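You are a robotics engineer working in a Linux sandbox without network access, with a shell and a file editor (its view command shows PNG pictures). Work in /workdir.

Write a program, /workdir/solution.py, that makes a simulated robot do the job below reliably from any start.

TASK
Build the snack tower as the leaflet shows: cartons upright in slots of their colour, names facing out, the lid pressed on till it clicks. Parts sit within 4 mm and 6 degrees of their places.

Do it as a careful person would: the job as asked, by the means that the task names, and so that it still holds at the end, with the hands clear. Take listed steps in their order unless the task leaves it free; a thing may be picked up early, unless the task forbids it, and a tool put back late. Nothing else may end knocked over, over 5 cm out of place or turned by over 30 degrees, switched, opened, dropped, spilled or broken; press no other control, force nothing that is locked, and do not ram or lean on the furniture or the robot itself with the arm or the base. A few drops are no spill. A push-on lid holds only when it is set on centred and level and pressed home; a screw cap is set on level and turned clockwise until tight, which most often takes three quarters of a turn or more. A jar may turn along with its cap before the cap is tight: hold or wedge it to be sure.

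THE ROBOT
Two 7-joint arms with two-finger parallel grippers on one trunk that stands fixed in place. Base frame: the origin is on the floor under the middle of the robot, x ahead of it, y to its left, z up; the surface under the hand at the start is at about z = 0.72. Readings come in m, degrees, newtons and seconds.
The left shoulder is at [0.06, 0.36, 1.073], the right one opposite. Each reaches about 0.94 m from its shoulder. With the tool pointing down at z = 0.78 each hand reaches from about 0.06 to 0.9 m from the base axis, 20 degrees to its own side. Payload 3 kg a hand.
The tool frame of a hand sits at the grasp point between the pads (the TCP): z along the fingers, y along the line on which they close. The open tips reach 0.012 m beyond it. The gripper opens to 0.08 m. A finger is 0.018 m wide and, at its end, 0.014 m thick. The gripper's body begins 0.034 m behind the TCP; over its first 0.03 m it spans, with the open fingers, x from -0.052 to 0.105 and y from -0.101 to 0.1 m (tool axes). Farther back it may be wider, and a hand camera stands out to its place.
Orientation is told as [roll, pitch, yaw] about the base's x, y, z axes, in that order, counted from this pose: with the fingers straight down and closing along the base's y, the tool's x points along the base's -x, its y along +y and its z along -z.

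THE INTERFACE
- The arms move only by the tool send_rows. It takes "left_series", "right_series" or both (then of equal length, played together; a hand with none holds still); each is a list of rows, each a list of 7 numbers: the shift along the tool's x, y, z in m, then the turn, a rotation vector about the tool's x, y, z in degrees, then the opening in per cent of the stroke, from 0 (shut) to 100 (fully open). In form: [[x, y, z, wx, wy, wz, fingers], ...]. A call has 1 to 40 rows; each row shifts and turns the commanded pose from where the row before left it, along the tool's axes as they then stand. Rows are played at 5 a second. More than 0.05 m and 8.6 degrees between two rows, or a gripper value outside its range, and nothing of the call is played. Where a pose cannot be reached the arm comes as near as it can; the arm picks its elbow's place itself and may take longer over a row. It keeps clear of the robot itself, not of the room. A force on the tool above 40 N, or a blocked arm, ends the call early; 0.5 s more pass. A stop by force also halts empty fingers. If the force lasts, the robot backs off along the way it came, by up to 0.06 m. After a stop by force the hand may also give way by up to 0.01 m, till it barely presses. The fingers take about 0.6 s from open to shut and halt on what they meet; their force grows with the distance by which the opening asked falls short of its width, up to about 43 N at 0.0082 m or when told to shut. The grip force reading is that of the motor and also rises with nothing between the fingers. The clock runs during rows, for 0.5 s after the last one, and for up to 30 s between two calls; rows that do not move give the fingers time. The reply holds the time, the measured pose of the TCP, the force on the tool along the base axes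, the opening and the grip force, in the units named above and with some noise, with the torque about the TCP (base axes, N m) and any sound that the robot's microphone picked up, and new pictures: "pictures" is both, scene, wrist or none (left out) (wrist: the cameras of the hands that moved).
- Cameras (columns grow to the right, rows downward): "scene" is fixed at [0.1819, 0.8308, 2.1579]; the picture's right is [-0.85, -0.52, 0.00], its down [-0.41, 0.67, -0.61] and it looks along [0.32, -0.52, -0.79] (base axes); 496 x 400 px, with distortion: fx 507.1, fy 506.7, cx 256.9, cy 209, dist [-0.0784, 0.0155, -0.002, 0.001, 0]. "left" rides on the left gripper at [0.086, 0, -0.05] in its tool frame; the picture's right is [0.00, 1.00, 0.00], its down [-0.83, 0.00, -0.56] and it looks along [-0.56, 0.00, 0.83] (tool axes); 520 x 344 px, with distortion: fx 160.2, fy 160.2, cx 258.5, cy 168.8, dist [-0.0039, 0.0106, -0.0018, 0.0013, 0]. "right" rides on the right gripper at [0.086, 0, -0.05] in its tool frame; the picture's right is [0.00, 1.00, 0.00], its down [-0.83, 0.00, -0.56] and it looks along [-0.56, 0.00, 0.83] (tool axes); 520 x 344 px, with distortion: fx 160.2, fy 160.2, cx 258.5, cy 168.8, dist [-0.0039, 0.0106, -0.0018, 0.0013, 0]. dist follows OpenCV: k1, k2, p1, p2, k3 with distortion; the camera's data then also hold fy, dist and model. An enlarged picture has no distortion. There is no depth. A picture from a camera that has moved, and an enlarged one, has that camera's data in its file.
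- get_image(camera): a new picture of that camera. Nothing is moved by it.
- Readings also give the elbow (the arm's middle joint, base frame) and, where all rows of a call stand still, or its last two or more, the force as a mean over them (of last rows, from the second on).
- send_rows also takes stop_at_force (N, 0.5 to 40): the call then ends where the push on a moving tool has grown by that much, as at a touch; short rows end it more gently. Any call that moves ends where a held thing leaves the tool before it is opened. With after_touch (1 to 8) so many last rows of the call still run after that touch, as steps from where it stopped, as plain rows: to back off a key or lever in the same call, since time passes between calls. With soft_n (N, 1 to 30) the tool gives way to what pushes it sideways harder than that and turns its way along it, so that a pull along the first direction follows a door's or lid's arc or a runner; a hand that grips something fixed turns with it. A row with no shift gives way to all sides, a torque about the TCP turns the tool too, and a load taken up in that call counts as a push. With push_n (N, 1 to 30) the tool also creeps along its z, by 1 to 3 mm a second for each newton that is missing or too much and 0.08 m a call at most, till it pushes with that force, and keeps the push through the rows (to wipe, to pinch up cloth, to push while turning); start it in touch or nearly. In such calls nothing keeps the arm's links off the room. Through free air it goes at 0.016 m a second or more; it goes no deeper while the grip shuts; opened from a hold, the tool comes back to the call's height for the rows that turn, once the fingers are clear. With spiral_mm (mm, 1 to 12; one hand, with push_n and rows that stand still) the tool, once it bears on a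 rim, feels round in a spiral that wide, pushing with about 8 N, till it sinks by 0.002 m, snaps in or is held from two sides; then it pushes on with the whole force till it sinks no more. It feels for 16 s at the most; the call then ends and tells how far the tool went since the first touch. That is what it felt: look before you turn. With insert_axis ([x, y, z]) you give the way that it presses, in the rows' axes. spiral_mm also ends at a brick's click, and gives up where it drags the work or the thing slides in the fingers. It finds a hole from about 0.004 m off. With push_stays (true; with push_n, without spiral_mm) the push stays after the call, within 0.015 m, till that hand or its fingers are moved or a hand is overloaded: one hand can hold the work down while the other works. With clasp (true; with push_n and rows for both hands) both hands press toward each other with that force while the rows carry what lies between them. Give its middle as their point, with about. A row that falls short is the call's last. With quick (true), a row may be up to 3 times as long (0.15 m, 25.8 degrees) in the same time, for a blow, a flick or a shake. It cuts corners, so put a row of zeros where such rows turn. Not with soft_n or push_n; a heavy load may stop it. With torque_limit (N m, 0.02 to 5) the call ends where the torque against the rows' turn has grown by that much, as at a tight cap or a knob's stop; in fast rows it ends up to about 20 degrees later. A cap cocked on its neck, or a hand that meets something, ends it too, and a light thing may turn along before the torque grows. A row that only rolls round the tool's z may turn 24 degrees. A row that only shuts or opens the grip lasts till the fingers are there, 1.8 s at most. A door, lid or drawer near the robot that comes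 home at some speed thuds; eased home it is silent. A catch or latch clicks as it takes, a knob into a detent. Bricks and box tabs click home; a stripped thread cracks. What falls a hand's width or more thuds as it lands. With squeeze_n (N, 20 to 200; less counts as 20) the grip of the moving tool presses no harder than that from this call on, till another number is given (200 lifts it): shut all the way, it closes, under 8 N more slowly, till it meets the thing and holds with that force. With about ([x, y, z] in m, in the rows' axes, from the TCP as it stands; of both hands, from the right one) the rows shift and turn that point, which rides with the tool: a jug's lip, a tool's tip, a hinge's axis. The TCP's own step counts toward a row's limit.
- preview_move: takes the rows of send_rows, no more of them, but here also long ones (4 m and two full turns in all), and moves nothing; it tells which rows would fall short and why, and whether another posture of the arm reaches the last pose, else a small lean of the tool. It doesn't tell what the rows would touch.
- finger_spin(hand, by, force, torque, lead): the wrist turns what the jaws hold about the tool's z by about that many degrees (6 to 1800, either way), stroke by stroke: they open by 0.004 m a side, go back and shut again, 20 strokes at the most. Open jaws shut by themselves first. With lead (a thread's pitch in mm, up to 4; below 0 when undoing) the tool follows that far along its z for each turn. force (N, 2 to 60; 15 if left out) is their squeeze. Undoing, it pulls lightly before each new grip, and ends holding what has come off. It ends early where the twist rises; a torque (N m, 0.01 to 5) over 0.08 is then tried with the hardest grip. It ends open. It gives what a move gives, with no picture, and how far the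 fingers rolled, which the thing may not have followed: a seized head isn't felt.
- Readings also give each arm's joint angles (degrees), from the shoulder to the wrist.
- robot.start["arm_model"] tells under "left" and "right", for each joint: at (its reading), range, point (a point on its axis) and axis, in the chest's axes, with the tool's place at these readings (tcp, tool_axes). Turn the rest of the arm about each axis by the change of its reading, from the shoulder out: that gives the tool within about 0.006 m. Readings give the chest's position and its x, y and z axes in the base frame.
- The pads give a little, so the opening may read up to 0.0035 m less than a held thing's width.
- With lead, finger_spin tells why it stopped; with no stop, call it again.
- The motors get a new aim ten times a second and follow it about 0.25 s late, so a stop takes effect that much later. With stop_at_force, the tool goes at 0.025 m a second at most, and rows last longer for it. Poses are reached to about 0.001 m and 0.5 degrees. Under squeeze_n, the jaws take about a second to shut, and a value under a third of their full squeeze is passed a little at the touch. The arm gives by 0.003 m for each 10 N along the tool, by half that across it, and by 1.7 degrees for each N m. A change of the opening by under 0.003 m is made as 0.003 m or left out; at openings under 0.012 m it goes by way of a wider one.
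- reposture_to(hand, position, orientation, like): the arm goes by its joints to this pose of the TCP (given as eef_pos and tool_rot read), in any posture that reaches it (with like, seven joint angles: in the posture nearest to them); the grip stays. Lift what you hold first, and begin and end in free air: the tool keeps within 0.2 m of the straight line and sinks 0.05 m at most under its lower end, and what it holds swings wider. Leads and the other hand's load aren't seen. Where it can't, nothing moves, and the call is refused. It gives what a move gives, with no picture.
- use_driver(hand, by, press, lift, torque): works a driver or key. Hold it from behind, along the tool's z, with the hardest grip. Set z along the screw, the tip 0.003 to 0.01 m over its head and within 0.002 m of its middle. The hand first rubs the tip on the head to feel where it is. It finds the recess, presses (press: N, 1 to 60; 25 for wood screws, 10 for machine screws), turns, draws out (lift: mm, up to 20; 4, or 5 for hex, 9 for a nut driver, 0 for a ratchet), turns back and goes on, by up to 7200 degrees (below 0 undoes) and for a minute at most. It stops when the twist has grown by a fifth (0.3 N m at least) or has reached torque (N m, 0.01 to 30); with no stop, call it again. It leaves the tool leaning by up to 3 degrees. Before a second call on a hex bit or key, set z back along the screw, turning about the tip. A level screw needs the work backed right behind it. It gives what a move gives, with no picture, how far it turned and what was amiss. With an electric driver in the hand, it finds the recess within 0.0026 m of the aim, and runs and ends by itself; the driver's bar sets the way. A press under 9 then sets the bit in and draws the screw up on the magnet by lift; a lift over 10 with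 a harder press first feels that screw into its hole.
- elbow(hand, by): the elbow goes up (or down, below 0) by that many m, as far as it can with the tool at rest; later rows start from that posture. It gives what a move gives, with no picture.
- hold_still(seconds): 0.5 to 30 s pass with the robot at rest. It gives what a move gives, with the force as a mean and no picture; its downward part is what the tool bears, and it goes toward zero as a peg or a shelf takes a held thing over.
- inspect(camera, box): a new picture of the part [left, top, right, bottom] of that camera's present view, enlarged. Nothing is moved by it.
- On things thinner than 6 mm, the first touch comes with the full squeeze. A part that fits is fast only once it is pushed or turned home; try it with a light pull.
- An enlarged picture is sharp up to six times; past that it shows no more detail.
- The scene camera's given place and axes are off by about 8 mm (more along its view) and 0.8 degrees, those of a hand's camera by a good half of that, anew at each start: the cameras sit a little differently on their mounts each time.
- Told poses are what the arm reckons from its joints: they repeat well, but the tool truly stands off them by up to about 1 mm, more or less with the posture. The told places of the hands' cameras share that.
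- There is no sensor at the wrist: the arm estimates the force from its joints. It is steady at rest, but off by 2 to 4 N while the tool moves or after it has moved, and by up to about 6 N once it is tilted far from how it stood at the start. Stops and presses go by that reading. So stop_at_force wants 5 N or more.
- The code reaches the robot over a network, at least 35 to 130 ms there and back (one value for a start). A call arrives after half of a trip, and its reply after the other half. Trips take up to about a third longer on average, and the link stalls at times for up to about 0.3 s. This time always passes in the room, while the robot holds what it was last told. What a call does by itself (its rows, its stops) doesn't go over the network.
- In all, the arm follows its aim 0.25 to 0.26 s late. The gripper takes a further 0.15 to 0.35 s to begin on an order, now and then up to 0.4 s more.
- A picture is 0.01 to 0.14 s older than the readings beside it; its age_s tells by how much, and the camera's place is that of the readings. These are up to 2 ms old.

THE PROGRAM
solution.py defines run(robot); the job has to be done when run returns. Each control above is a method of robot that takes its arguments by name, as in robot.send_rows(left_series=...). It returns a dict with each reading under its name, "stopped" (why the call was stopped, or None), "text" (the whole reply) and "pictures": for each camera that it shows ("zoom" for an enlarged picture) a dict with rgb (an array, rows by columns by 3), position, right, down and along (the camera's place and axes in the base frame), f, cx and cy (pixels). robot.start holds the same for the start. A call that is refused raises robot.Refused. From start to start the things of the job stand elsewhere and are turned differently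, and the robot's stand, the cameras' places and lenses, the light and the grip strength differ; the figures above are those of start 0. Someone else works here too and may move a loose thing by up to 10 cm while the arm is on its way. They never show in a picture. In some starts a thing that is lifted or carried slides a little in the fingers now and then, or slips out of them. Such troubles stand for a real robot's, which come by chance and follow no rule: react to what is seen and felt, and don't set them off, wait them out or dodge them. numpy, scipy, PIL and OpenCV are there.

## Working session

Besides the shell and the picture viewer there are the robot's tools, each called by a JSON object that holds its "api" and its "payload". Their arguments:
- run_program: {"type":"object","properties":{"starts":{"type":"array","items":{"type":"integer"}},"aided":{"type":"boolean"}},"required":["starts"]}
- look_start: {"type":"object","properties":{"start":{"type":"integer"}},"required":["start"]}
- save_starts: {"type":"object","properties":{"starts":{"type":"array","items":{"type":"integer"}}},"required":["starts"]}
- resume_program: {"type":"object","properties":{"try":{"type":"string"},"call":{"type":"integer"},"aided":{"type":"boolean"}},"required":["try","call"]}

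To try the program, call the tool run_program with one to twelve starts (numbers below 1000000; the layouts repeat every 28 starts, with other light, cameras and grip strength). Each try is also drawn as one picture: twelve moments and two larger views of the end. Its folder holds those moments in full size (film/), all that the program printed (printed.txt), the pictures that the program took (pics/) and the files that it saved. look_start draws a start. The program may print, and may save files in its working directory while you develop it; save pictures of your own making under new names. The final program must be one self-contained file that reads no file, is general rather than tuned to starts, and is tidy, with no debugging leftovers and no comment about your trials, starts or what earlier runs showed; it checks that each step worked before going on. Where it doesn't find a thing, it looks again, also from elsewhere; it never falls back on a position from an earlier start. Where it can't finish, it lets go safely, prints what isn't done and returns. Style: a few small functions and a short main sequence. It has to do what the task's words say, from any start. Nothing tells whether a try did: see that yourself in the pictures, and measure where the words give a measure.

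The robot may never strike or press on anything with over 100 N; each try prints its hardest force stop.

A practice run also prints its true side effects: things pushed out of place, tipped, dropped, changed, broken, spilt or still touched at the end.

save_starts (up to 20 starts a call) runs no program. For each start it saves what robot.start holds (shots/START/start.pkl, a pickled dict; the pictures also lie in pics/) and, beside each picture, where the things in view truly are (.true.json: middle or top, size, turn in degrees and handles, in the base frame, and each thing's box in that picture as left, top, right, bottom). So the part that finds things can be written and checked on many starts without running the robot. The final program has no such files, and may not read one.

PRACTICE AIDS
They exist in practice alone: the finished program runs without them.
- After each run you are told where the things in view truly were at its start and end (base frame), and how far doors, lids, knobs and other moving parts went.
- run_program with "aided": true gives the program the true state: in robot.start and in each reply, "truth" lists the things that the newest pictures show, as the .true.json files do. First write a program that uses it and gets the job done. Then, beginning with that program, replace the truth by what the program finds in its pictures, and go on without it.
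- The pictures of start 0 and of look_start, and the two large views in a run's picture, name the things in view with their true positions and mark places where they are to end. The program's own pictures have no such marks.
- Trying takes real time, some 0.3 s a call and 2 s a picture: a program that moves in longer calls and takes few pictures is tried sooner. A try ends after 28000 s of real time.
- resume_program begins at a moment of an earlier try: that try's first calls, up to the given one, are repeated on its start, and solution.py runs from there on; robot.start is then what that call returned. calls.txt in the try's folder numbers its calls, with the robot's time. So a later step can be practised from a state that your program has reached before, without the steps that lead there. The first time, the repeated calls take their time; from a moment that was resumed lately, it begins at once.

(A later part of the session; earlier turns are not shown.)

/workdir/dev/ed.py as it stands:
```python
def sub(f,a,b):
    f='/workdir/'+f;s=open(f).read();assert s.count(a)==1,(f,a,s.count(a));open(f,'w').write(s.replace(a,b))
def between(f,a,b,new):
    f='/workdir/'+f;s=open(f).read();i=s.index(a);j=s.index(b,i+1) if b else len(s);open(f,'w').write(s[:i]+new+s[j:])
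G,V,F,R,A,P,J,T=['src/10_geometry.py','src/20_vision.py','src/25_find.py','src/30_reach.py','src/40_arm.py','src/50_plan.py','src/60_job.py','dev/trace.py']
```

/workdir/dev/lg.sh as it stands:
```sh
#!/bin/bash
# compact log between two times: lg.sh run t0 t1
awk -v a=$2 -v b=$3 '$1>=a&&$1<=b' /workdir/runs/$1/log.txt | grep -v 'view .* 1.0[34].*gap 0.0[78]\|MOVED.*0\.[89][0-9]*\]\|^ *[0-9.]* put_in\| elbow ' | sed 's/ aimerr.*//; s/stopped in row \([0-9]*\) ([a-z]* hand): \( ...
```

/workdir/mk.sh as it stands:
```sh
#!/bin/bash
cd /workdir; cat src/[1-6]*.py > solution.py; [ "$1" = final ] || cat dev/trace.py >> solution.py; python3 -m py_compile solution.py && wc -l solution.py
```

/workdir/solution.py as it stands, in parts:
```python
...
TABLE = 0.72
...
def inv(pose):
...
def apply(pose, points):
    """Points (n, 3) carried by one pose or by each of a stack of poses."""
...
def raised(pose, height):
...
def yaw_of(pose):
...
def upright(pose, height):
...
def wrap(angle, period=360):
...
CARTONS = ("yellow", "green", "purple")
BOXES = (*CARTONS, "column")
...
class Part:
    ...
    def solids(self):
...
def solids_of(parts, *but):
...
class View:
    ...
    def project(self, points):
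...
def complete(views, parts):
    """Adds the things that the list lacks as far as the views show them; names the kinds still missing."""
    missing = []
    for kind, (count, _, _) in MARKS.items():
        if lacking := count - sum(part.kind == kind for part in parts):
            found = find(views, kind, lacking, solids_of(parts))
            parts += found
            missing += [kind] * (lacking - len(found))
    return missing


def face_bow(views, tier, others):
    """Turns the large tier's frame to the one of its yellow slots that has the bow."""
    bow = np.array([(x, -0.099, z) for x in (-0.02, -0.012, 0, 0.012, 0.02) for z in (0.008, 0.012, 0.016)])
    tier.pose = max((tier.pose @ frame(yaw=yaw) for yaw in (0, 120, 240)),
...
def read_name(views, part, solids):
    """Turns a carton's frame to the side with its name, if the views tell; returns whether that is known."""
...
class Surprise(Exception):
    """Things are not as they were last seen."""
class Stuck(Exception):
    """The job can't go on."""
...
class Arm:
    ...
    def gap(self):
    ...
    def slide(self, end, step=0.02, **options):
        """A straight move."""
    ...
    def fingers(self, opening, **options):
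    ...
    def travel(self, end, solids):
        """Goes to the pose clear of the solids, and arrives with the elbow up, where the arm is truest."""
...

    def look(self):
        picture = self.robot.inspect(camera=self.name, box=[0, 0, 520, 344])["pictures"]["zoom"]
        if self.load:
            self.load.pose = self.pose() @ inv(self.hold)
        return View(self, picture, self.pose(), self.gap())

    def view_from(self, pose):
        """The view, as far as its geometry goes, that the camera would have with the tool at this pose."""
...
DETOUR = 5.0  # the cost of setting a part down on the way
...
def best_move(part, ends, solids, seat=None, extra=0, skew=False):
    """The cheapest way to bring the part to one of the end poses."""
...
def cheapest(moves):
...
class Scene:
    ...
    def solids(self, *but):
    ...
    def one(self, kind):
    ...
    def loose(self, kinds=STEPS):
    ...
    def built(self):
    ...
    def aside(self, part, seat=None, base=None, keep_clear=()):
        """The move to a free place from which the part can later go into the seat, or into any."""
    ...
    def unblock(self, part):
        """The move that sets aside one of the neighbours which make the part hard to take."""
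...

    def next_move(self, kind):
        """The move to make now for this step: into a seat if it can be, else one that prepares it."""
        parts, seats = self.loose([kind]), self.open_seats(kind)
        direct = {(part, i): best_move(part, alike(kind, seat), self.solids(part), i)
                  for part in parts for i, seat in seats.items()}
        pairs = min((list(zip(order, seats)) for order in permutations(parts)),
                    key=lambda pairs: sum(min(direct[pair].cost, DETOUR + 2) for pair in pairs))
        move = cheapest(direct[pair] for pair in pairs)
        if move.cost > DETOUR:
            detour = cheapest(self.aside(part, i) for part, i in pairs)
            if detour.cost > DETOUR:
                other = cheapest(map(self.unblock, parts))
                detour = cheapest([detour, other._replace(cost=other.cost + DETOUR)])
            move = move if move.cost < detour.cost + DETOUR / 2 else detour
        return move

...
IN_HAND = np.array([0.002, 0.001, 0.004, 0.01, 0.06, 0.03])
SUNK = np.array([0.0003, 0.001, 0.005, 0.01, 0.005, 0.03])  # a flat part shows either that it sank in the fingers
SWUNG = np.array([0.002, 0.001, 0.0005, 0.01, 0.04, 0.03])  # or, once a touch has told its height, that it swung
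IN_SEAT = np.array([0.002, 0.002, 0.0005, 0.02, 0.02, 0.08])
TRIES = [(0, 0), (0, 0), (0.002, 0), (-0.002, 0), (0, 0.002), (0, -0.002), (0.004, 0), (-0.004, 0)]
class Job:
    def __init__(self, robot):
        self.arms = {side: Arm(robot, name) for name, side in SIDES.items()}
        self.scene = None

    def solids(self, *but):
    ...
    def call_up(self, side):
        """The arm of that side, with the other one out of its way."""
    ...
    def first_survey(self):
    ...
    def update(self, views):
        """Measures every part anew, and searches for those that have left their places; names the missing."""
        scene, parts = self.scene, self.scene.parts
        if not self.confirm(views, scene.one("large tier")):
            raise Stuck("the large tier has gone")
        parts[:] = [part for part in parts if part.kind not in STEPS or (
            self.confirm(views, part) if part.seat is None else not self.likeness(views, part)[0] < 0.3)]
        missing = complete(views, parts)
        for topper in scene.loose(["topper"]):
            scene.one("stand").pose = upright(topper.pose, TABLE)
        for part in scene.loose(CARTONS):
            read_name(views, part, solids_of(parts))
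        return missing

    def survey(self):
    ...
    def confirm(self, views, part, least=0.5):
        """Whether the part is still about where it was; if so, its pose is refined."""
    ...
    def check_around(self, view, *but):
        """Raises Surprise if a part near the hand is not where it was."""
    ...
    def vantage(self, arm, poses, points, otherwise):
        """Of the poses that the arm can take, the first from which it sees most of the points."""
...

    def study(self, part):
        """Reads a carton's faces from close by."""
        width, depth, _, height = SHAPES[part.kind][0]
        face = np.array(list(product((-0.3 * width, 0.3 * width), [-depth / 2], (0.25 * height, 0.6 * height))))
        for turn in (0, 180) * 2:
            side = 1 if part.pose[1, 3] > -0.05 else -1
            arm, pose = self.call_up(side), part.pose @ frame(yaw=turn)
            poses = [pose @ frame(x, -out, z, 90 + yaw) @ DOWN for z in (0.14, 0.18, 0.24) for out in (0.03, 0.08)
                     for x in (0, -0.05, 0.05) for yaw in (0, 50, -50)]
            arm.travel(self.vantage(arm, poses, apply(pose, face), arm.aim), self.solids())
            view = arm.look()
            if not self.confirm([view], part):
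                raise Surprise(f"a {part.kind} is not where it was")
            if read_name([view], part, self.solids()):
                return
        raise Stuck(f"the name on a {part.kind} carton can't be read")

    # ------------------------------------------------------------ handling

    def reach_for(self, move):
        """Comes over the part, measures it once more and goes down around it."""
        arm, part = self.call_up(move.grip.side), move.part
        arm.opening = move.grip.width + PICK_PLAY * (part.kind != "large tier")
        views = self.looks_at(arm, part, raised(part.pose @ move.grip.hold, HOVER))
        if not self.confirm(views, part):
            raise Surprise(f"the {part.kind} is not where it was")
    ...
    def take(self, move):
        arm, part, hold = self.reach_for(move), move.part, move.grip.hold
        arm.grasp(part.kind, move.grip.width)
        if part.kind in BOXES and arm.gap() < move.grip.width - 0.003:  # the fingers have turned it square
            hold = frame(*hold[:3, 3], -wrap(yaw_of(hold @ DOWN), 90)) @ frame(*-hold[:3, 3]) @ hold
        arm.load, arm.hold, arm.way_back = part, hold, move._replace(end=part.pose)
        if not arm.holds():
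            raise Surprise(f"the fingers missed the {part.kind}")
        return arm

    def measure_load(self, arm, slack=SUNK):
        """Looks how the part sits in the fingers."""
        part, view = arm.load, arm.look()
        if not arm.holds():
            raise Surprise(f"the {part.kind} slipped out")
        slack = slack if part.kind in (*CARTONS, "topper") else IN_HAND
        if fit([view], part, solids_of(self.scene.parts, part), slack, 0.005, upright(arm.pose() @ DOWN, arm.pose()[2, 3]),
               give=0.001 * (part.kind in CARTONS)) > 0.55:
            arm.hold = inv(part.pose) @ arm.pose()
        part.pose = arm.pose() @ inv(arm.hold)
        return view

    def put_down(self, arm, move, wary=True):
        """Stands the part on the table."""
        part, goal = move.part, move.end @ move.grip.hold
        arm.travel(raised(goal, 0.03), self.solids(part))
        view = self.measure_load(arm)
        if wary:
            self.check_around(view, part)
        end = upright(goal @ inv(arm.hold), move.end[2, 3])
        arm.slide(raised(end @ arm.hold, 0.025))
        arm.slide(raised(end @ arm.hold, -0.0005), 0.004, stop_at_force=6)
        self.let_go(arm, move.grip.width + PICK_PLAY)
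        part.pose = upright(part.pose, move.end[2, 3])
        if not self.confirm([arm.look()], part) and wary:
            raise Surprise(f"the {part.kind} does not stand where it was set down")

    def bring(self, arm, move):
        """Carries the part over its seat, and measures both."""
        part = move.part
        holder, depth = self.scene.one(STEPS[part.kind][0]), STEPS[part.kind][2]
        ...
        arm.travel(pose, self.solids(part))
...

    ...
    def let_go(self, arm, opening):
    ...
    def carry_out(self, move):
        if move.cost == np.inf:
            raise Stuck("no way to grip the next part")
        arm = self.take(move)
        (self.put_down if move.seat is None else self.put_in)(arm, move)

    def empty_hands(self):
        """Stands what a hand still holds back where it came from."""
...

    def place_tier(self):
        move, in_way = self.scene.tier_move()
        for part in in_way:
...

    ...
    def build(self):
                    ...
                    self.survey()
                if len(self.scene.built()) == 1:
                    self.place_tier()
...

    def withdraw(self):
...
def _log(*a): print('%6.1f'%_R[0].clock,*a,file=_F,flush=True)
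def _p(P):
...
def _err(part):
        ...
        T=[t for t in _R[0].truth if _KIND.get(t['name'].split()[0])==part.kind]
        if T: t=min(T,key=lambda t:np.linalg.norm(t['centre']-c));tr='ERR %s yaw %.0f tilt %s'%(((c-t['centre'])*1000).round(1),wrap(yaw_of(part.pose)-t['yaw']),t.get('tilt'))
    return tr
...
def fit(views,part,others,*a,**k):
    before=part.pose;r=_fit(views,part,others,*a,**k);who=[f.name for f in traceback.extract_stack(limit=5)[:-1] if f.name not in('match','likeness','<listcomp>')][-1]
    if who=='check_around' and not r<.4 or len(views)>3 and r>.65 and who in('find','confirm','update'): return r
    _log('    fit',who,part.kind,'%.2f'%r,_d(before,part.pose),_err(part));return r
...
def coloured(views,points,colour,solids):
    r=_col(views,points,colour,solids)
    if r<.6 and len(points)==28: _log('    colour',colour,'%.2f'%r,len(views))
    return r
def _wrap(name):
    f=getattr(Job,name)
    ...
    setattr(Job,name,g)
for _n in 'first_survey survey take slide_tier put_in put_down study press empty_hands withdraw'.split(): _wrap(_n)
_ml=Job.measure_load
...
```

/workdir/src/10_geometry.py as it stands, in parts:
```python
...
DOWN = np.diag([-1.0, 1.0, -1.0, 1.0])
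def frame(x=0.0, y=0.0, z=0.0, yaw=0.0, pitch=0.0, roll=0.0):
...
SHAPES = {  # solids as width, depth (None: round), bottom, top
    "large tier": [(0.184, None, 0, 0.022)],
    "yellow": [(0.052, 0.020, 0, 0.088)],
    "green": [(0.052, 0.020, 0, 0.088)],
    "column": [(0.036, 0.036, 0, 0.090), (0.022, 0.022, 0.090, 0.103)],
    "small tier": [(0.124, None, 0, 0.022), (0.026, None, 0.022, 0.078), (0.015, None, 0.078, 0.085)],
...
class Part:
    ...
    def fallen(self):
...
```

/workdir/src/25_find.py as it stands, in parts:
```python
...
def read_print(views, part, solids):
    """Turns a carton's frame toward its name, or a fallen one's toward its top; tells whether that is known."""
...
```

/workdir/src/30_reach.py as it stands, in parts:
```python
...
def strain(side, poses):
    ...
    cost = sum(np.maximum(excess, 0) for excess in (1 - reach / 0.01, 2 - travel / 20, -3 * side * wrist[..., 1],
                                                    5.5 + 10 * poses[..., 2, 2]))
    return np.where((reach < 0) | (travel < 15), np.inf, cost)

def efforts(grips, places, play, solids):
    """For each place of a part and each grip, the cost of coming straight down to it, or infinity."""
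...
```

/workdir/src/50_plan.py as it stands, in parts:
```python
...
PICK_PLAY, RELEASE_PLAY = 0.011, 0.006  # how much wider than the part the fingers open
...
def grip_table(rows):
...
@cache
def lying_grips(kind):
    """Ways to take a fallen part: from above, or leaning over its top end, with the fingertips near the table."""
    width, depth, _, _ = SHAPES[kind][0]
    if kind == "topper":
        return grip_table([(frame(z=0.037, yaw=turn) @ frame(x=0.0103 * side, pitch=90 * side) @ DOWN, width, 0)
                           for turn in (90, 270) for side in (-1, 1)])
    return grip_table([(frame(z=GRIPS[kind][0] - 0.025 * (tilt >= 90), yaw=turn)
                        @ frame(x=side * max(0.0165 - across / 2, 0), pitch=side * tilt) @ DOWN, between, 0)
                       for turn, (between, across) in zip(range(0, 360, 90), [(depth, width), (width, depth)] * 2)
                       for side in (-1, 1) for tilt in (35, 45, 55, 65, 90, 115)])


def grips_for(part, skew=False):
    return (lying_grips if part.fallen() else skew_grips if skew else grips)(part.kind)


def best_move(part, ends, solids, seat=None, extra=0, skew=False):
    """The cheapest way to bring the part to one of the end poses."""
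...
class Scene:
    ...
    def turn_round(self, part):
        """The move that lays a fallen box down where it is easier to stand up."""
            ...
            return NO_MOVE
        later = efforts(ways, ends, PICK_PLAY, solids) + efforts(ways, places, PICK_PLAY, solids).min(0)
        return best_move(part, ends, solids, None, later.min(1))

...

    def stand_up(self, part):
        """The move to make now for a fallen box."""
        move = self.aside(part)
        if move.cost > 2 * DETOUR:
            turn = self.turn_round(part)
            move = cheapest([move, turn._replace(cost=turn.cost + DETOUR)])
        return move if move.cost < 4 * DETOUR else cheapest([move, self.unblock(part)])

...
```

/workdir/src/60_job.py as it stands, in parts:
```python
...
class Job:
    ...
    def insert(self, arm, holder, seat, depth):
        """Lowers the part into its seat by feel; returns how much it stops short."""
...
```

```bash
cd /workdir && export OMP_NUM_THREADS=1 && python3 - <<'E'
import sys;sys.path.insert(0,'dev')
from ed import *
between(P,'@cache\ndef lying_grips(','def grips_for(','''@cache
def lying_grips(kind):
    """Ways to take a fallen part: from above or leaning over one end, with the fingertips clear of the table."""
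    width, depth, _, height = SHAPES[kind][0]
    if kind == "topper":
        return grip_table([(frame(z=0.037, yaw=turn) @ frame(x=0.0103 * side, pitch=90 * side) @ DOWN, width, 0)
                           for turn in (90, 270) for side in (-1, 1)])
    leans = [*product([height - 0.012], range(35, 106, 10)), *product([height / 2], range(70, 111, 10)),
             *product([0.012], range(75, 146, 10))]
    return grip_table([(frame(z=along, yaw=turn) @ frame(x=side * out, pitch=side * tilt) @ DOWN, between,
                        2 * (along < height - 0.012) + 60 * out)
                       for turn, (between, across) in zip(range(0, 360, 90), [(depth, width), (width, depth)] * 2)
                       for out in {max(0.0165 - across / 2, 0), max(0.0165 - across / 2, across / 2 - 0.008)}
                       for side in (-1, 1) for along, tilt in leans])


''')
sub(P,'''        later = efforts(ways, ends, PICK_PLAY, solids) + efforts(ways, places, PICK_PLAY, solids).min(0)
''','''        ways = ways[ways.cost < 1]
        later = efforts(ways, ends, PICK_PLAY, solids) + efforts(ways, places, PICK_PLAY, solids).min(0)
''')
E
cd dev; (python3 t_standup.py 1 025_start28 025_start30 025_start31 025_start40 > /tmp/a.txt & python3 t_standup.py 2 025_start33 025_start36 025_start39 025_start41 > /tmp/b.txt; wait; cat /tmp/a.txt /tmp/b.txt | grep 'FAIL\|LOOP\|up/[7-9]\|up/1[0-9][0-9]'; cat /tmp/a.txt /tmp/b.txt | wc -l;  cat /tmp/a.txt /tmp/b.txt | awk '{print $NF}' | sort -n | tail -1)
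```

```text
28 n5 green 0 [0.67 0.09] top   22: up/75/5.0 0s
28 n10 purple 0 [ 0.63 -0.33] top  -80: FAIL 2s
28 n1 yellow 90 [0.63 0.13] top -104: up/75/9.5 0s
28 n5 green 90 [0.69 0.11] top  131: up/85/8.8 0s
30 n10 purple 0 [0.55 0.08] top -161: up/85/8.9 0s
30 n2 yellow 90 [0.78 0.38] top -134: up/70/5.5 0s
30 n5 green 90 [0.67 0.31] top  169: up/95/9.2 0s
30 n10 purple 90 [0.53 0.12] top -160: up/85/7.8 0s
31 n12 purple 90 [ 0.73 -0.41] top    3: up/75/5.5 0s
40 n2 yellow 90 [ 0.45 -0.05] top   51: up/70/7.0 0s
33 n11 purple 0 [0.56 0.13] top    9: up/75/6.1 0s
33 n4 green 0 [0.71 0.21] top   25: up/75/6.0 0s
33 n12 purple 0 [ 0.58 -0.38] top  142: FAIL 2s
36 n6 green 0 [0.87 0.04] top   68: FAIL 1s
36 n12 purple 90 [ 0.72 -0.5 ] top   71: FAIL 2s
36 n1 yellow 90 [0.51 0.01] top   19: up/75/7.1 0s
39 n2 yellow 0 [0.74 0.18] top -160: FAIL 0s
39 n4 green 0 [0.72 0.18] top   14: up/80/11.2 1s
39 n7 column 0 [0.82 0.27] top  159: up/75/4.8 0s
41 n1 yellow 0 [0.61 0.26] top    6: up/70/7.0 0s
41 n10 purple 0 [ 0.77 -0.26] top  167: up/85/8.3 0s
54
3s
```

```bash
cd /workdir && export OMP_NUM_THREADS=1 && python3 - <<'E'
import sys;sys.path.insert(0,'dev')
from ed import *
sub(R,'5.5 + 10 * poses[..., 2, 2]','11 + 20 * poses[..., 2, 2]')
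between(P,'    def stand_up(','    def next_move(','''    def stand_up(self, part):
        """The move to make now for a fallen box."""
        move, turn = self.aside(part), self.turn_round(part)
        move = cheapest([move, turn._replace(cost=turn.cost + DETOUR / 2)])
        return move if move.cost < 3 * DETOUR else cheapest([move, self.unblock(part)])

''')
sub(A,'''    def look(self):
        picture = self.robot.inspect(camera=self.name, box=[0, 0, 520, 344])["pictures"]["zoom"]
''','''    def look(self, at=None):
        """The camera's whole view, or an enlarged part of it around a point."""
        box = [0, 0, 520, 344]
        if at is not None:
            u, v = map(int, np.clip(self.view_from(self.pose()).project(at[None])[0], (100, 66), (420, 278)))
            box = [u - 100, v - 66, u + 100, v + 66]
        picture = self.robot.inspect(camera=self.name, box=box)["pictures"]["zoom"]
''')
sub(J,'''        missing = complete(views, parts)
        for topper in scene.loose(["topper"]):
            scene.one("stand").pose = upright(topper.pose, TABLE)
        for part in scene.loose(CARTONS):
            read_name(views, part, solids_of(parts))
        return missing
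''','''        missing = []
        for kind in complete(views, parts):
            found = kind in (*BOXES, "topper") and find_fallen(views, kind, solids_of(parts), scene.ground)
            parts += found or []
            missing += [] if found else [kind]
        for part in scene.loose():
            if part.kind == "topper" and not part.fallen():
                scene.one("stand").pose = upright(part.pose, TABLE)
            if part.kind in CARTONS and not part.fallen():
                read_print(views, part, solids_of(parts))
        return missing
''')
between(J,'    def study(','    # ------------------------------------------------------------ handling','''    def study(self, part):
        """Reads a carton's print from close by."""
        width, depth, _, height = SHAPES[part.kind][0]
        spots = np.array(list(product((-0.3 * width, 0.3 * width), [-depth / 2], (0.25 * height, 0.6 * height))))
        for pose in sorted((part.pose, part.pose @ frame(yaw=180)), key=lambda pose: pose[2, 1]) * 2:
            face = apply(pose, spots)
            front = frame(*face.mean(0)[:2], TABLE, np.degrees(np.arctan2(-pose[0, 1], pose[1, 1])))
            poses = [front @ frame(x, -out, z, 90 + yaw) @ DOWN for z in (0.14, 0.18, 0.24) for out in (0.03, 0.08, -0.04)
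                     for x in (0, -0.05, 0.05) for yaw in (0, 50, -50, 180)]
            arm = self.call_up(1 if part.pose[1, 3] > -0.05 else -1)
            arm.travel(self.vantage(arm, poses, face, arm.aim), self.solids())
            view = arm.look(face.mean(0))
            if not self.confirm([view], part):
                raise Surprise(f"a {part.kind} is not where it was")
            if read_print([view], part, self.solids()):
                return
        raise Stuck(f"the print on a {part.kind} carton can't be read")

''')
sub(J,'''        arm.load, arm.hold, arm.way_back = part, hold, move._replace(end=part.pose)
''','''        arm.load, arm.hold, arm.way_back = part, hold, move._replace(end=part.pose)
        part.read &= not (part.kind in CARTONS and part.fallen())
''')
between(J,'    def put_down(','    def bring(','''    def put_down(self, arm, move, wary=True):
        """Sets the part on the table."""
        part, goal = move.part, move.end @ move.grip.hold
        slack = PIVOTED if part.fallen() else SUNK
        arm.travel(raised(goal, 0.03), self.solids(part))
        view = self.measure_load(arm, slack)
        if wary:
            self.check_around(view, part)
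        end = move.end if part.fallen() else upright(goal @ inv(arm.hold), move.end[2, 3])
        arm.slide(raised(end @ arm.hold, 0.025))
        arm.slide(raised(end @ arm.hold, -0.0005), 0.004, stop_at_force=6)
        self.let_go(arm, move.grip.width + PICK_PLAY)
        part.pose = end
        if not self.confirm([arm.look()], part) and wary:
            raise Surprise(f"the {part.kind} is not where it was set down")

''')
sub(J,'''IN_SEAT =''','''PIVOTED = np.array([0.003, 0.002, 0.003, 0.03, 0.15, 0.03])  # one that lay may hang askew
IN_SEAT =''')
sub(J,'slack = slack if part.kind in (*CARTONS, "topper") else IN_HAND','slack = slack if part.kind in (*CARTONS, "topper") or slack is PIVOTED else IN_HAND')
sub(J,'''    def place_tier(self):''','''    def stand_up(self):
        while fallen := [part for part in self.scene.loose(BOXES) if part.fallen()]:
            for part in fallen:
                if not part.read:
                    self.study(part)
            self.carry_out(cheapest(map(self.scene.stand_up, fallen)))

    def place_tier(self):''')
sub(J,'''                if len(self.scene.built()) == 1:''','''                self.stand_up()
                if len(self.scene.built()) == 1:''')
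sub(J,'''        if move.cost == np.inf:
            raise Stuck("no way to grip the next part")
''','''        self.moves += 1
        if move.cost == np.inf or self.moves > 60:
            raise Stuck("no way to move the next part")
''')
sub(J,'self.scene = None\n','self.scene, self.moves = None, 0\n')
sub(T,"put_down study press","put_down study stand_up press")
sub(T,'''if T: t=min(T,key=lambda t:np.linalg.norm(t['centre']-c));tr='ERR %s yaw %.0f tilt %s'%(((c-t['centre'])*1000).round(1),wrap(yaw_of(part.pose)-t['yaw']),t.get('tilt'))''','''if T: t=min(T,key=lambda t:np.linalg.norm(t['centre']-c));tr='ERR %s yaw %.0f tilt %s/%.0f'%(((c-t['centre'])*1000).round(1),wrap(yaw_of(part.pose)-t['yaw']),t.get('tilt'),np.degrees(np.arccos(min(1,part.pose[2,2]))))''')
sub(T,"    if who=='check_around'","    if who=='find_fallen' or who=='check_around'")
sub(T,"if r<.6 and len(points)==28:","if r<.6 and len(points)==28 and len(views)<4:")
sub(T,"def _wrap(name):",'''_ff=find_fallen
def find_fallen(views,kind,*a):
    r=_ff(views,kind,*a);_log('FALLEN',kind,*[_p(p.pose)+_err(p) for p in r]);return r
_ct=contrasts
def contrasts(views,part,*a):
    r=_ct(views,part,*a)
    if len(views)==1: _log('    contrasts',part.kind,r.round(2))
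    return r
def _wrap(name):''')
E
cat > dev/drop_test.py <<'E'
def _drop(job,kind,sign,h=.09):
    sc=job.scene
    m=cheapest(best_move(p,[raised(p.pose,.08)],sc.solids(p)) for p in sc.loose([kind]))
    if m.cost==np.inf: return
    arm=job.take(m);arm.slide(raised(arm.aim,h))
    arm.slide(raised(m.part.pose,h)@frame(z=.07)@frame(roll=sign[0],pitch=sign[1])@frame(z=-.07)@arm.hold);arm.load=None;arm.fingers(.06);arm.slide(raised(arm.aim,.05))
    _log('DROPPED',kind)
def _run(robot):
    job=Job(robot);job.first_survey();rng=np.random.default_rng(int(job.scene.one('lid').pose[0,3]*1e4))
    for kind in rng.permutation(BOXES):
        try: _drop(job,kind,[(22,0),(-22,0),(0,25),(22,10)][rng.integers(4)],.07)
        except Surprise as e: print('drop',e);job.empty_hands()
        for attempt in range(3):
            try:
                job.empty_hands();job.survey();print(kind,'fallen:',[p.kind for p in job.scene.loose() if p.fallen()]);job.stand_up();break
            except Surprise as e: print('again',e)
            except Stuck as e: print('STUCK',e);job.withdraw();return
    job.withdraw()
E
./mk.sh && cat dev/drop_test.py >> solution.py
```

```text
1490 solution.py
```

{"api": "run_program", "payload": {"starts": [56,59], "aided": true}}

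```text
start 56: the program ran to its end; ended at 1025 s after 423 calls; force stops 0; side effects: st wafer1 broken; st wafer2 broken; picture: runs/026_start56/film.png
truly, at the start (base frame, m): large round tier middle [0.796, -0.07, 0.731], turned -90.0 degrees; yellow wafer carton middle [0.611, -0.099, 0.764], turned -27.0 degrees; green cracker carton middle [0.803, 0.101, 0.764], turned 75.0 degrees; yellow wafer carton middle [0.573, 0.053, 0.764], turned 17.0 degrees; green cracker carton middle [0.697, 0.152, 0.764], turned -85.0 degrees; yellow wafer carton middle [0.58, 0.126, 0.764], turned 138.0 degrees; green cracker carton middle [0.889, 0.108, 0.764], turned 76.0 degrees; gold square column middle [0.624, -0.012, 0.771], turned 75.0 degrees; small round tier middle [0.835, -0.293, 0.762], turned -76.0 degrees; purple sweet carton middle [0.598, 0.221, 0.755], turned 129.0 degrees; purple sweet carton middle [0.614, -0.374, 0.755], turned -19.0 degrees; purple sweet carton middle [0.57, -0.237, 0.755], turned -124.0 degrees; purple sweet carton middle [0.724, -0.35, 0.755], turned 150.0 degrees; pink thank-you topper middle [0.676, -0.346, 0.78], turned -90.0 degrees; round lid with gold knob middle [0.684, -0.234, 0.738], turned -94.0 degrees; banknote on a skewer middle [0.652, -0.5, 0.849], turned -90.0 degrees
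truly, at the end (base frame, m): large round tier middle [0.796, -0.07, 0.731], turned -90.0 degrees; yellow wafer carton middle [0.624, -0.088, 0.73], turned -30.0 degrees; green cracker carton middle [0.803, 0.101, 0.764], turned 75.0 degrees; yellow wafer carton middle [0.645, 0.12, 0.764], turned 150.0 degrees; green cracker carton middle [0.619, 0.0, 0.764], turned 1.0 degrees; yellow wafer carton middle [0.721, 0.076, 0.764], turned 60.0 degrees; green cracker carton middle [0.889, 0.108, 0.764], turned 76.0 degrees; gold square column middle [0.57, 0.015, 0.772], turned -120.0 degrees; small round tier middle [0.835, -0.293, 0.762], turned -76.0 degrees; purple sweet carton middle [0.586, 0.196, 0.755], turned 60.0 degrees; purple sweet carton middle [0.614, -0.374, 0.755], turned -19.0 degrees; purple sweet carton middle [0.57, -0.237, 0.755], turned -124.0 degrees; purple sweet carton middle [0.724, -0.35, 0.755], turned 150.0 degrees; pink thank-you topper middle [0.676, -0.346, 0.78], turned -90.0 degrees; round lid with gold knob middle [0.684, -0.234, 0.738], turned -94.0 degrees; banknote on a skewer middle [0.592, -0.545, 0.849], turned -90.0 degrees
green fallen: []
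yellow fallen: ['yellow']
again the yellow is not where it was
yellow fallen: ['yellow']
purple fallen: ['purple']
column fallen: ['column', 'yellow']
again a purple is not where it was
column fallen: ['yellow']
again a yellow is not where it was
column fallen: ['yellow']
again a yellow is not where it was
real 1050s cpu 213s views 126

start 59: the program ran to its end; ended at 364 s after 144 calls; force stops 0; side effects: none; picture: runs/026_start59/film.png
truly, at the start (base frame, m): large round tier middle [0.755, -0.103, 0.731], turned -3.0 degrees; yellow wafer carton middle [0.577, 0.124, 0.764], turned -70.0 degrees; green cracker carton middle [0.649, 0.103, 0.764], turned 68.0 degrees; yellow wafer carton middle [0.802, 0.049, 0.764], turned -63.0 degrees; green cracker carton middle [0.583, 0.05, 0.764], turned 101.0 degrees; yellow wafer carton middle [0.599, -0.109, 0.764], turned 38.0 degrees; green cracker carton middle [0.894, 0.102, 0.764], turned 62.0 degrees; gold square column middle [0.609, -0.19, 0.771], turned -107.0 degrees; small round tier middle [0.79, -0.41, 0.762], turned 165.0 degrees; purple sweet carton middle [0.807, -0.241, 0.755], turned -22.0 degrees; purple sweet carton middle [0.741, -0.253, 0.755], turned -25.0 degrees; purple sweet carton middle [0.669, -0.428, 0.755], turned -46.0 degrees; purple sweet carton middle [0.809, -0.298, 0.755], turned -166.0 degrees; pink thank-you topper middle [0.626, -0.395, 0.78], turned -90.0 degrees; round lid with gold knob middle [0.607, -0.288, 0.738], turned -90.0 degrees; banknote on a skewer middle [0.542, -0.595, 0.849], turned -90.0 degrees
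truly, at the end (base frame, m): large round tier middle [0.755, -0.103, 0.731], turned -3.0 degrees; yellow wafer carton middle [0.577, 0.124, 0.764], turned -70.0 degrees; green cracker carton middle [0.7, 0.084, 0.73], turned 69.0 degrees; yellow wafer carton middle [0.802, 0.049, 0.764], turned -63.0 degrees; green cracker carton middle [0.66, 0.053, 0.744], turned 99.0 degrees; yellow wafer carton middle [0.584, -0.106, 0.764], turned 150.0 degrees; green cracker carton middle [0.894, 0.102, 0.764], turned 62.0 degrees; gold square column middle [0.609, -0.19, 0.771], turned -107.0 degrees; small round tier middle [0.79, -0.41, 0.762], turned 165.0 degrees; purple sweet carton middle [0.807, -0.241, 0.755], turned -22.0 degrees; purple sweet carton middle [0.741, -0.253, 0.755], turned -25.0 degrees; purple sweet carton middle [0.669, -0.428, 0.755], turned -46.0 degrees; purple sweet carton middle [0.809, -0.298, 0.755], turned -166.0 degrees; pink thank-you topper middle [0.626, -0.395, 0.78], turned -90.0 degrees; round lid with gold knob middle [0.607, -0.288, 0.738], turned -90.0 degrees; banknote on a skewer middle [0.542, -0.595, 0.849], turned -90.0 degrees
yellow fallen: ['yellow']
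green fallen: ['green', 'green']
STUCK the print on a green carton can't be read
real 386s cpu 87s views 45
```

```bash
cd /workdir && dev/lg.sh 026_start56 190 560 150 | grep -v 'confirm .* 0\.[789].*tilt 0/0' | cut -c1-190
```

```text
 confirm yellow 0.57 [-1.0 -0.8 0.0 | 0.0 0.0 2.6] ERR [ 12.6 -25.7 34. ] yaw -3 tilt 90/0
 confirm green 0.52 [-3.6 -1.9 0.0 | 0.0 0.0 -2.8] ERR [ 0.6 -28.8 0. ] yaw -3 tilt 0/0
 FALLEN yellow (0.5751 0.0372 0.7300 y-158.7 t90.0)ERR [0.1 0.2 0. ] yaw 178 tilt 90/90
 stand_up call 96
 study call 96
241 v32 c98 e13  confirm yellow 0.91 [-4.4 0.0 -0.1 | 0.0 2.3 0.0] ERR [2.7 1. 0. ] yaw -179 tilt 90/90
 contrasts yellow [0. 0.8]
 take yellow cost 5.7 side 1 tilt 10 w20 (0.5803 0.1274 0.7200 y138.6 t0.0) -> None (0.7200 0.0750 0.7200 y60.0 t0.0) call 98
 put_down call 103
256 v34 c105 e25  measure_load yellow 1.00 [-0.1 0.7 1.6 | 0.1 0.0 -0.0] ERR [-0.7 -0.6 1.7] yaw -0 tilt 0/0
 hold [-0.1 0.7 1.6 | 0.1 0.0 -0.0] ERR [-0.7 -0.6 1.7] yaw -0 tilt 0/0
 colour green 0.46 1
262 v35 c110 e25  confirm yellow 0.68 [0.9 -0.9 0.0 | 0.0 0.0 -2.7] ERR [-0.4 -0.4 0. ] yaw -3 tilt 0/0
 take yellow cost 5.5 side -1 tilt 55 w52 (0.5793 0.0387 0.7300 y-156.4 t90.0) -> None (0.5700 -0.1500 0.7200 y-150.0 t0.0) call 110
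 MOVED call 113 yellow wafer carton [0.647, 0.119, 0.73] 26.0 tilt 90
280 v36 c115 e10  confirm yellow 0.21 [-0.8 0.0 2.1 | 0.0 0.1 0.0] ERR [-85.5 -37.7 0. ] yaw 178 tilt 90/90
 RAISED Surprise the yellow is not where it was
 empty_hands call 115
 survey call 115
 confirm green 0.62 [-3.1 0.1 0.0 | 0.0 0.0 3.6] ERR [ 2.6 -29. 0. ] yaw 3 tilt 0/0
 confirm yellow 0.20 [-1.8 0.0 -1.6 | 0.0 2.1 0.0] ERR [-84.5 -41.4 0. ] yaw 180 tilt 90/90
 FALLEN yellow (0.6284 0.1593 0.7300 y26.1 t90.0)ERR [0.8 0.8 0. ] yaw 0 tilt 90/90
 stand_up call 135
 study call 135
351 v45 c137 e1  confirm yellow 0.62 [-0.9 0.0 0.4 | 0.0 -1.9 -0.0] ERR [-1.2 -0.5 0. ] yaw -2 tilt 90/90
 contrasts yellow [ 0. -0.8]
 take green cost 7.0 side 1 tilt 0 w20 (0.6966 0.1540 0.7200 y-81.8 t0.0) -> None (0.5700 -0.1500 0.7200 y0.0 t0.0) call 137
353 v46 c139 e4  confirm green 0.69 [4.1 2.5 0.0 | 0.0 0.0 2.4] ERR [ 5.7 -32.7 0. ] yaw 6 tilt 0/0
 colour green 0.36 1
 put_down call 142
364 v47 c144 e23  measure_load green 0.81 [-0.0 0.5 1.6 | -0.0 0.0 -0.2] ERR [32. -2.1 0.7] yaw 5 tilt 1/0
 hold [-0.0 0.5 1.6 | -0.0 0.0 -0.2] ERR [32. -2.1 0.7] yaw 5 tilt 1/0
370 v48 c149 e23  confirm green 0.57 [-4.4 -1.1 0.0 | 0.0 0.0 -3.2] ERR [28.6 -1.6 0. ] yaw 3 tilt 0/0
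 colour green 0.43 1
 take yellow cost 7.3 side 1 tilt 105 w52 (0.6639 0.0783 0.7300 y-155.8 t90.0) -> None (0.7500 0.1210 0.7300 y180.0 t90.0) call 149
375 v49 c151 e19  confirm yellow 0.82 [-0.0 0.0 -1.1 | 0.0 1.6 -0.0] ERR [-1.8 -2.1 0. ] yaw 180 tilt 90/90
 !call 154 left row 1 the held thing left th F [0.5, 0.9, -0.7] [0.6315, 0.1457, 0.7356] gap 0.0476
 put_down call 155
386 v50 c157 e17  measure_load yellow 0.95 [-1.5 0.7 -0.4 | 0.7 0.2 0.0] ERR [ 1.1 -2.4 -0.4] yaw -180 tilt 90/91
 hold [-1.5 0.7 -0.4 | 0.7 0.2 0.0] ERR [ 1.1 -2.4 -0.4] yaw -180 tilt 90/91
393 v51 c162 e16  confirm yellow 0.83 [-0.3 0.0 1.3 | 0.0 -0.5 -0.0] ERR [ 1.7 -0.7 0. ] yaw 179 tilt 90/90
 study call 162
401 v52 c166 e39  confirm yellow 0.80 [-1.2 0.0 1.6 | 0.0 0.2 0.0] ERR [2.8 0.9 0. ] yaw 180 tilt 90/90
 contrasts yellow [0. 0.8]
 take yellow cost 2.4 side 1 tilt 45 w52 (0.7515 0.1239 0.7300 y179.7 t90.0) -> None (0.6450 0.1200 0.7200 y-30.0 t0.0) call 166
405 v53 c168 e9  confirm yellow 0.87 [-0.2 0.0 -0.1 | 0.0 0.1 0.0] ERR [2.9 0.9 0. ] yaw 180 tilt 90/90
 !call 171 left row 1 the held thing left th F [0.7, -0.7, 1.8] [0.752, 0.2, 0.7371] gap 0.0442
 put_down call 173
423 v54 c177 e67  measure_load yellow 0.78 [0.4 -3.0 -5.8 | -0.8 -0.3 0.0] ERR [-0.6 -1.5 0.3] yaw 180 tilt 0/1
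 hold [0.4 -3.0 -5.8 | -0.8 -0.3 0.0] ERR [-0.6 -1.5 0.3] yaw 180 tilt 0/1
 !call 179 left row 8 the force on the tool F [0.7, -0.7, 1.2] [0.6482, 0.1249, 0.8021] gap 0.0437
 take purple cost 0.3 side 1 tilt 10 w16 (0.5978 0.2211 0.7200 y129.4 t0.0) -> None (0.5978 0.2211 0.8000 y129.4 t0.0) call 182
 MOVED call 190 purple sweet carton [0.658, 0.19, 0.739] 54.0 tilt 90
 DROPPED purple
 empty_hands call 191
 survey call 191
 confirm green 0.58 [-1.1 -0.3 0.0 | 0.0 0.0 0.1] ERR [27.5 -1.9 0. ] yaw 3 tilt 0/0
 confirm purple 0.38 [2.4 0.4 0.0 | 0.0 0.0 -1.9] ERR [-61.8 32.1 16. ] yaw 72 tilt 90/0
 FALLEN purple (0.6815 0.1649 0.7390 y-46.2 t90.0)ERR [-0.7 0.2 0. ] yaw -100 tilt 90/90
 stand_up call 211
 study call 211
520 v65 c214 e5  confirm purple 0.83 [0.0 -1.6 0.3 | -0.4 -0.0 -0.0] ERR [-1.9 -0.5 0. ] yaw -101 tilt 90/90
 contrasts purple [ 0. -0.61]
 take purple cost 7.0 side 1 tilt 85 w16 (0.6321 0.2150 0.7390 y-46.7 t90.0) -> None (0.5825 0.1947 0.7390 y60.0 t90.0) call 214
525 v66 c216 e38  confirm purple 0.94 [-0.0 1.2 1.9 | 0.2 -0.0 0.0] ERR [ 0.2 -1.2 0. ] yaw -101 tilt 90/90
 put_down call 219
538 v67 c223 e58  measure_load purple 1.00 [-0.4 -0.8 0.5 | -0.1 0.4 -0.1] ERR [ 1.3 1.3 -0.8] yaw 44 tilt 90/91
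 hold [-0.4 -0.8 0.5 | -0.1 0.4 -0.1] ERR [ 1.3 1.3 -0.8] yaw 44 tilt 90/91
544 v68 c228 e57  confirm purple 1.00 [0.0 0.6 -1.3 | 0.0 0.0 -0.0] ERR [0.8 0.2 0. ] yaw -142 tilt 90/90
 study call 228
552 v69 c230 e24  confirm purple 0.82 [0.0 2.2 -1.3 | 1.3 0.0 -0.0] ERR [-1.1 -0.3 0. ] yaw -143 tilt 90/90
 contrasts purple [0.46 0. ]
 take purple cost 1.9 side 1 tilt 45 w16 (0.5788 0.1938 0.7390 y58.7 t90.0) -> None (0.5850 0.1950 0.7200 y-120.0 t0.0) call 230
```

```bash
cd /workdir/runs && for r in 025_* 026_start56; do awk '/ take /{k=$3;w=$10;f=1;t=$9} /put_in|put_down/{g=1} / view /&&g&&f{printf "%s%s/t%s:%s ",substr(k,1,1),w,t,$(NF-10);f=0;g=0}' $r/log.txt | tr ' ' '\n' | grep 'w52\|w38' | tr '\n' ' '; done; echo; grep -n 'send_rows' 026_start56/calls.txt | sed -n '1p' | cut -c1-200; sed -n '152,156p;169,174p' 026_start56/calls.txt | cut -c1-220; for r in 025_*; do awk '/ take /{k=$3;f=1} /fit confirm/&&f&&$4==k{printf "%s ",$5;f=0}' $r/log.txt; done | tr ' ' '\n' | sort -n | head -30 | tr '\n' ' '; grep -h 'colour' 025_*/log.txt | awk '$5==1{print $4}' | sort -n | tr '\n' ' ' | cut -c1-600
```

```text
yw52/t0:0.0501 yw52/t0:0.0631 yw52/t10:0.0631 gw52/t30:0.0631 pw38/t10:0.0491 pw38/t10:0.0494 pw38/t0:0.0495 pw38/t10:0.0488 yw52/t0:0.063 pw38/t10:0.049 pw38/t10:0.0493 pw38/t0:0.049 pw38/t0:0.0487 yw52/t10:0.0629 gw52/t30:0.0629 pw38/t0:0.049 pw38/t0:0.0493 pw38/t0:0.0493 pw38/t0:0.0487 yw52/t10:0.0799 yw52/t10:0.0629 pw38/t0:0.0492 pw38/t10:0.049 pw38/t10:0.0494 pw38/t10:0.0494 yw52/t10:0.0632 pw38/t0:0.0489 pw38/t20:0.0489 pw38/t10:0.0494 pw38/t10:0.0494 yw52/t10:0.0633 pw38/t0:0.049 pw38/t10:0.0493 pw38/t10:0.0487 pw38/t0:0.0508 pw38/t0:0.0491 pw38/t0:0.0489 pw38/t20:0.0494 pw38/t10:0.0494 yw52/t10:0.0633 pw38/t0:0.0496 pw38/t10:0.0485 pw38/t10:0.0492 pw38/t10:0.0488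 yw52/t0:0.0503 yw52/t0:0.0627 pw38/t0:0.049 pw38/t10:0.0494 pw38/t0:0.049 pw38/t10:0.0494 yw52/t10:0.0632 pw38/t0:0.0491 pw38/t0:0.0491 pw38/t10:0.0491 pw38/t10:0.0491 yw52/t0:0.0505 yw52/t0:0.0625 yw52/t0:0.063 pw38/t10:0.0491 pw38/t0:0.0495 pw38/t10:0.0495 pw38/t0:0.0495 yw52/t105:0.0468 yw52/t45:0.0437 yw52/t105:0.0437 yw52/t55:0.0437 
1:1 3.4 s send_rows
152 376.9 s send_rows
153 379.8 s send_rows
154 381.4 s send_rows
155 382.9 s send_rows
156 386.9 s send_rows
169 406.8 s send_rows
170 409.4 s send_rows
171 410.9 s send_rows
172 412.2 s send_rows
173 413.7 s send_rows
174 421.7 s send_rows
nan tier tier tier tier tier tier tier tier tier tier tier 0.56 0.61 0.63 0.67 0.67 0.69 0.69 0.70 0.72 0.75 0.75 0.76 0.76 0.76 0.76 0.76 0.77 0.77 
```

```bash
cd /workdir && ./mk.sh >/dev/null && cat >> solution.py <<'E'
def _run(robot):
    job=Job(robot);_T['job']=job;arm=job.arms[1];print(arm.pose()[:3,3],arm.gap());arm.look()
    for o in (.056,.053,.050,.047,.044):
        arm.fingers(o,squeeze_n=20);r=arm.reply
        print(o,arm.gap(),r['left_grasp_force'],r['stopped'],r.get('heard'),r['left_ft_force'])
        r=robot.hold_still(seconds=1);print('    ',r['left_finger_gap'],r['left_grasp_force'],r.get('heard'))
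        if o in(.053,.047,.044): arm.look()
E
```

```text
(no output)
```

{"api": "resume_program", "payload": {"try": "026_start56", "call": 153, "aided": true}}

```text
start 56: the program ran to its end; ended at 395 s after 14 calls; force stops 0; side effects: st wafer2 broken; picture: runs/027_start56/film.png
truly, at the start (base frame, m): large round tier middle [0.796, -0.07, 0.731], turned -90.0 degrees; yellow wafer carton middle [0.611, -0.099, 0.764], turned -27.0 degrees; green cracker carton middle [0.803, 0.101, 0.764], turned 75.0 degrees; yellow wafer carton middle [0.573, 0.053, 0.764], turned 17.0 degrees; green cracker carton middle [0.697, 0.152, 0.764], turned -85.0 degrees; yellow wafer carton middle [0.58, 0.126, 0.764], turned 138.0 degrees; green cracker carton middle [0.889, 0.108, 0.764], turned 76.0 degrees; gold square column middle [0.624, -0.012, 0.771], turned 75.0 degrees; small round tier middle [0.835, -0.293, 0.762], turned -76.0 degrees; purple sweet carton middle [0.598, 0.221, 0.755], turned 129.0 degrees; purple sweet carton middle [0.614, -0.374, 0.755], turned -19.0 degrees; purple sweet carton middle [0.57, -0.237, 0.755], turned -124.0 degrees; purple sweet carton middle [0.724, -0.35, 0.755], turned 150.0 degrees; pink thank-you topper middle [0.676, -0.346, 0.78], turned -90.0 degrees; round lid with gold knob middle [0.684, -0.234, 0.738], turned -94.0 degrees; banknote on a skewer middle [0.652, -0.5, 0.849], turned -90.0 degrees
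truly, at the end (base frame, m): large round tier middle [0.796, -0.07, 0.731], turned -90.0 degrees; yellow wafer carton middle [0.611, -0.099, 0.764], turned -27.0 degrees; green cracker carton middle [0.803, 0.101, 0.764], turned 75.0 degrees; yellow wafer carton middle [0.645, 0.117, 0.73], turned 26.0 degrees; green cracker carton middle [0.537, -0.149, 0.764], turned -6.0 degrees; yellow wafer carton middle [0.721, 0.076, 0.764], turned 60.0 degrees; green cracker carton middle [0.889, 0.108, 0.764], turned 76.0 degrees; gold square column middle [0.624, -0.012, 0.771], turned 75.0 degrees; small round tier middle [0.835, -0.293, 0.762], turned -76.0 degrees; purple sweet carton middle [0.598, 0.221, 0.755], turned 129.0 degrees; purple sweet carton middle [0.614, -0.374, 0.755], turned -19.0 degrees; purple sweet carton middle [0.57, -0.237, 0.755], turned -124.0 degrees; purple sweet carton middle [0.724, -0.35, 0.755], turned 150.0 degrees; pink thank-you topper middle [0.676, -0.346, 0.78], turned -90.0 degrees; round lid with gold knob middle [0.684, -0.234, 0.738], turned -94.0 degrees; banknote on a skewer middle [0.592, -0.545, 0.849], turned -90.0 degrees
[0.6317 0.1457 0.7358] 0.0629
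0.056 0.0559 0.1 None None [0.4, 0.9, -0.7]
     0.0559 0.1 None
0.053 0.0528 0.1 None None [0.3, 0.9, -0.6]
     0.0528 0.1 None
0.05 0.0499 0.3 None None [0.4, 1.0, -0.7]
     0.0499 0.1 None
0.047 0.0439 15.3 stopped in row 1 (left hand): the held thing left the tool; the commanded pose is now the measured one None [0.6, 1.1, -0.5]
     0.0473 0.1 None
0.044 0.0442 8.6 None None [0.3, 1.1, -0.7]
     0.0411 17.6 None
real 17s cpu 0s views 4
```

```bash
cd /workdir/dev && python3 crop.py 3 200 170 2 027_start56:0:260:190 027_start56:1:260:190 027_start56:2:260:190 027_start56:3:260:190
```

```text
(no output)
```

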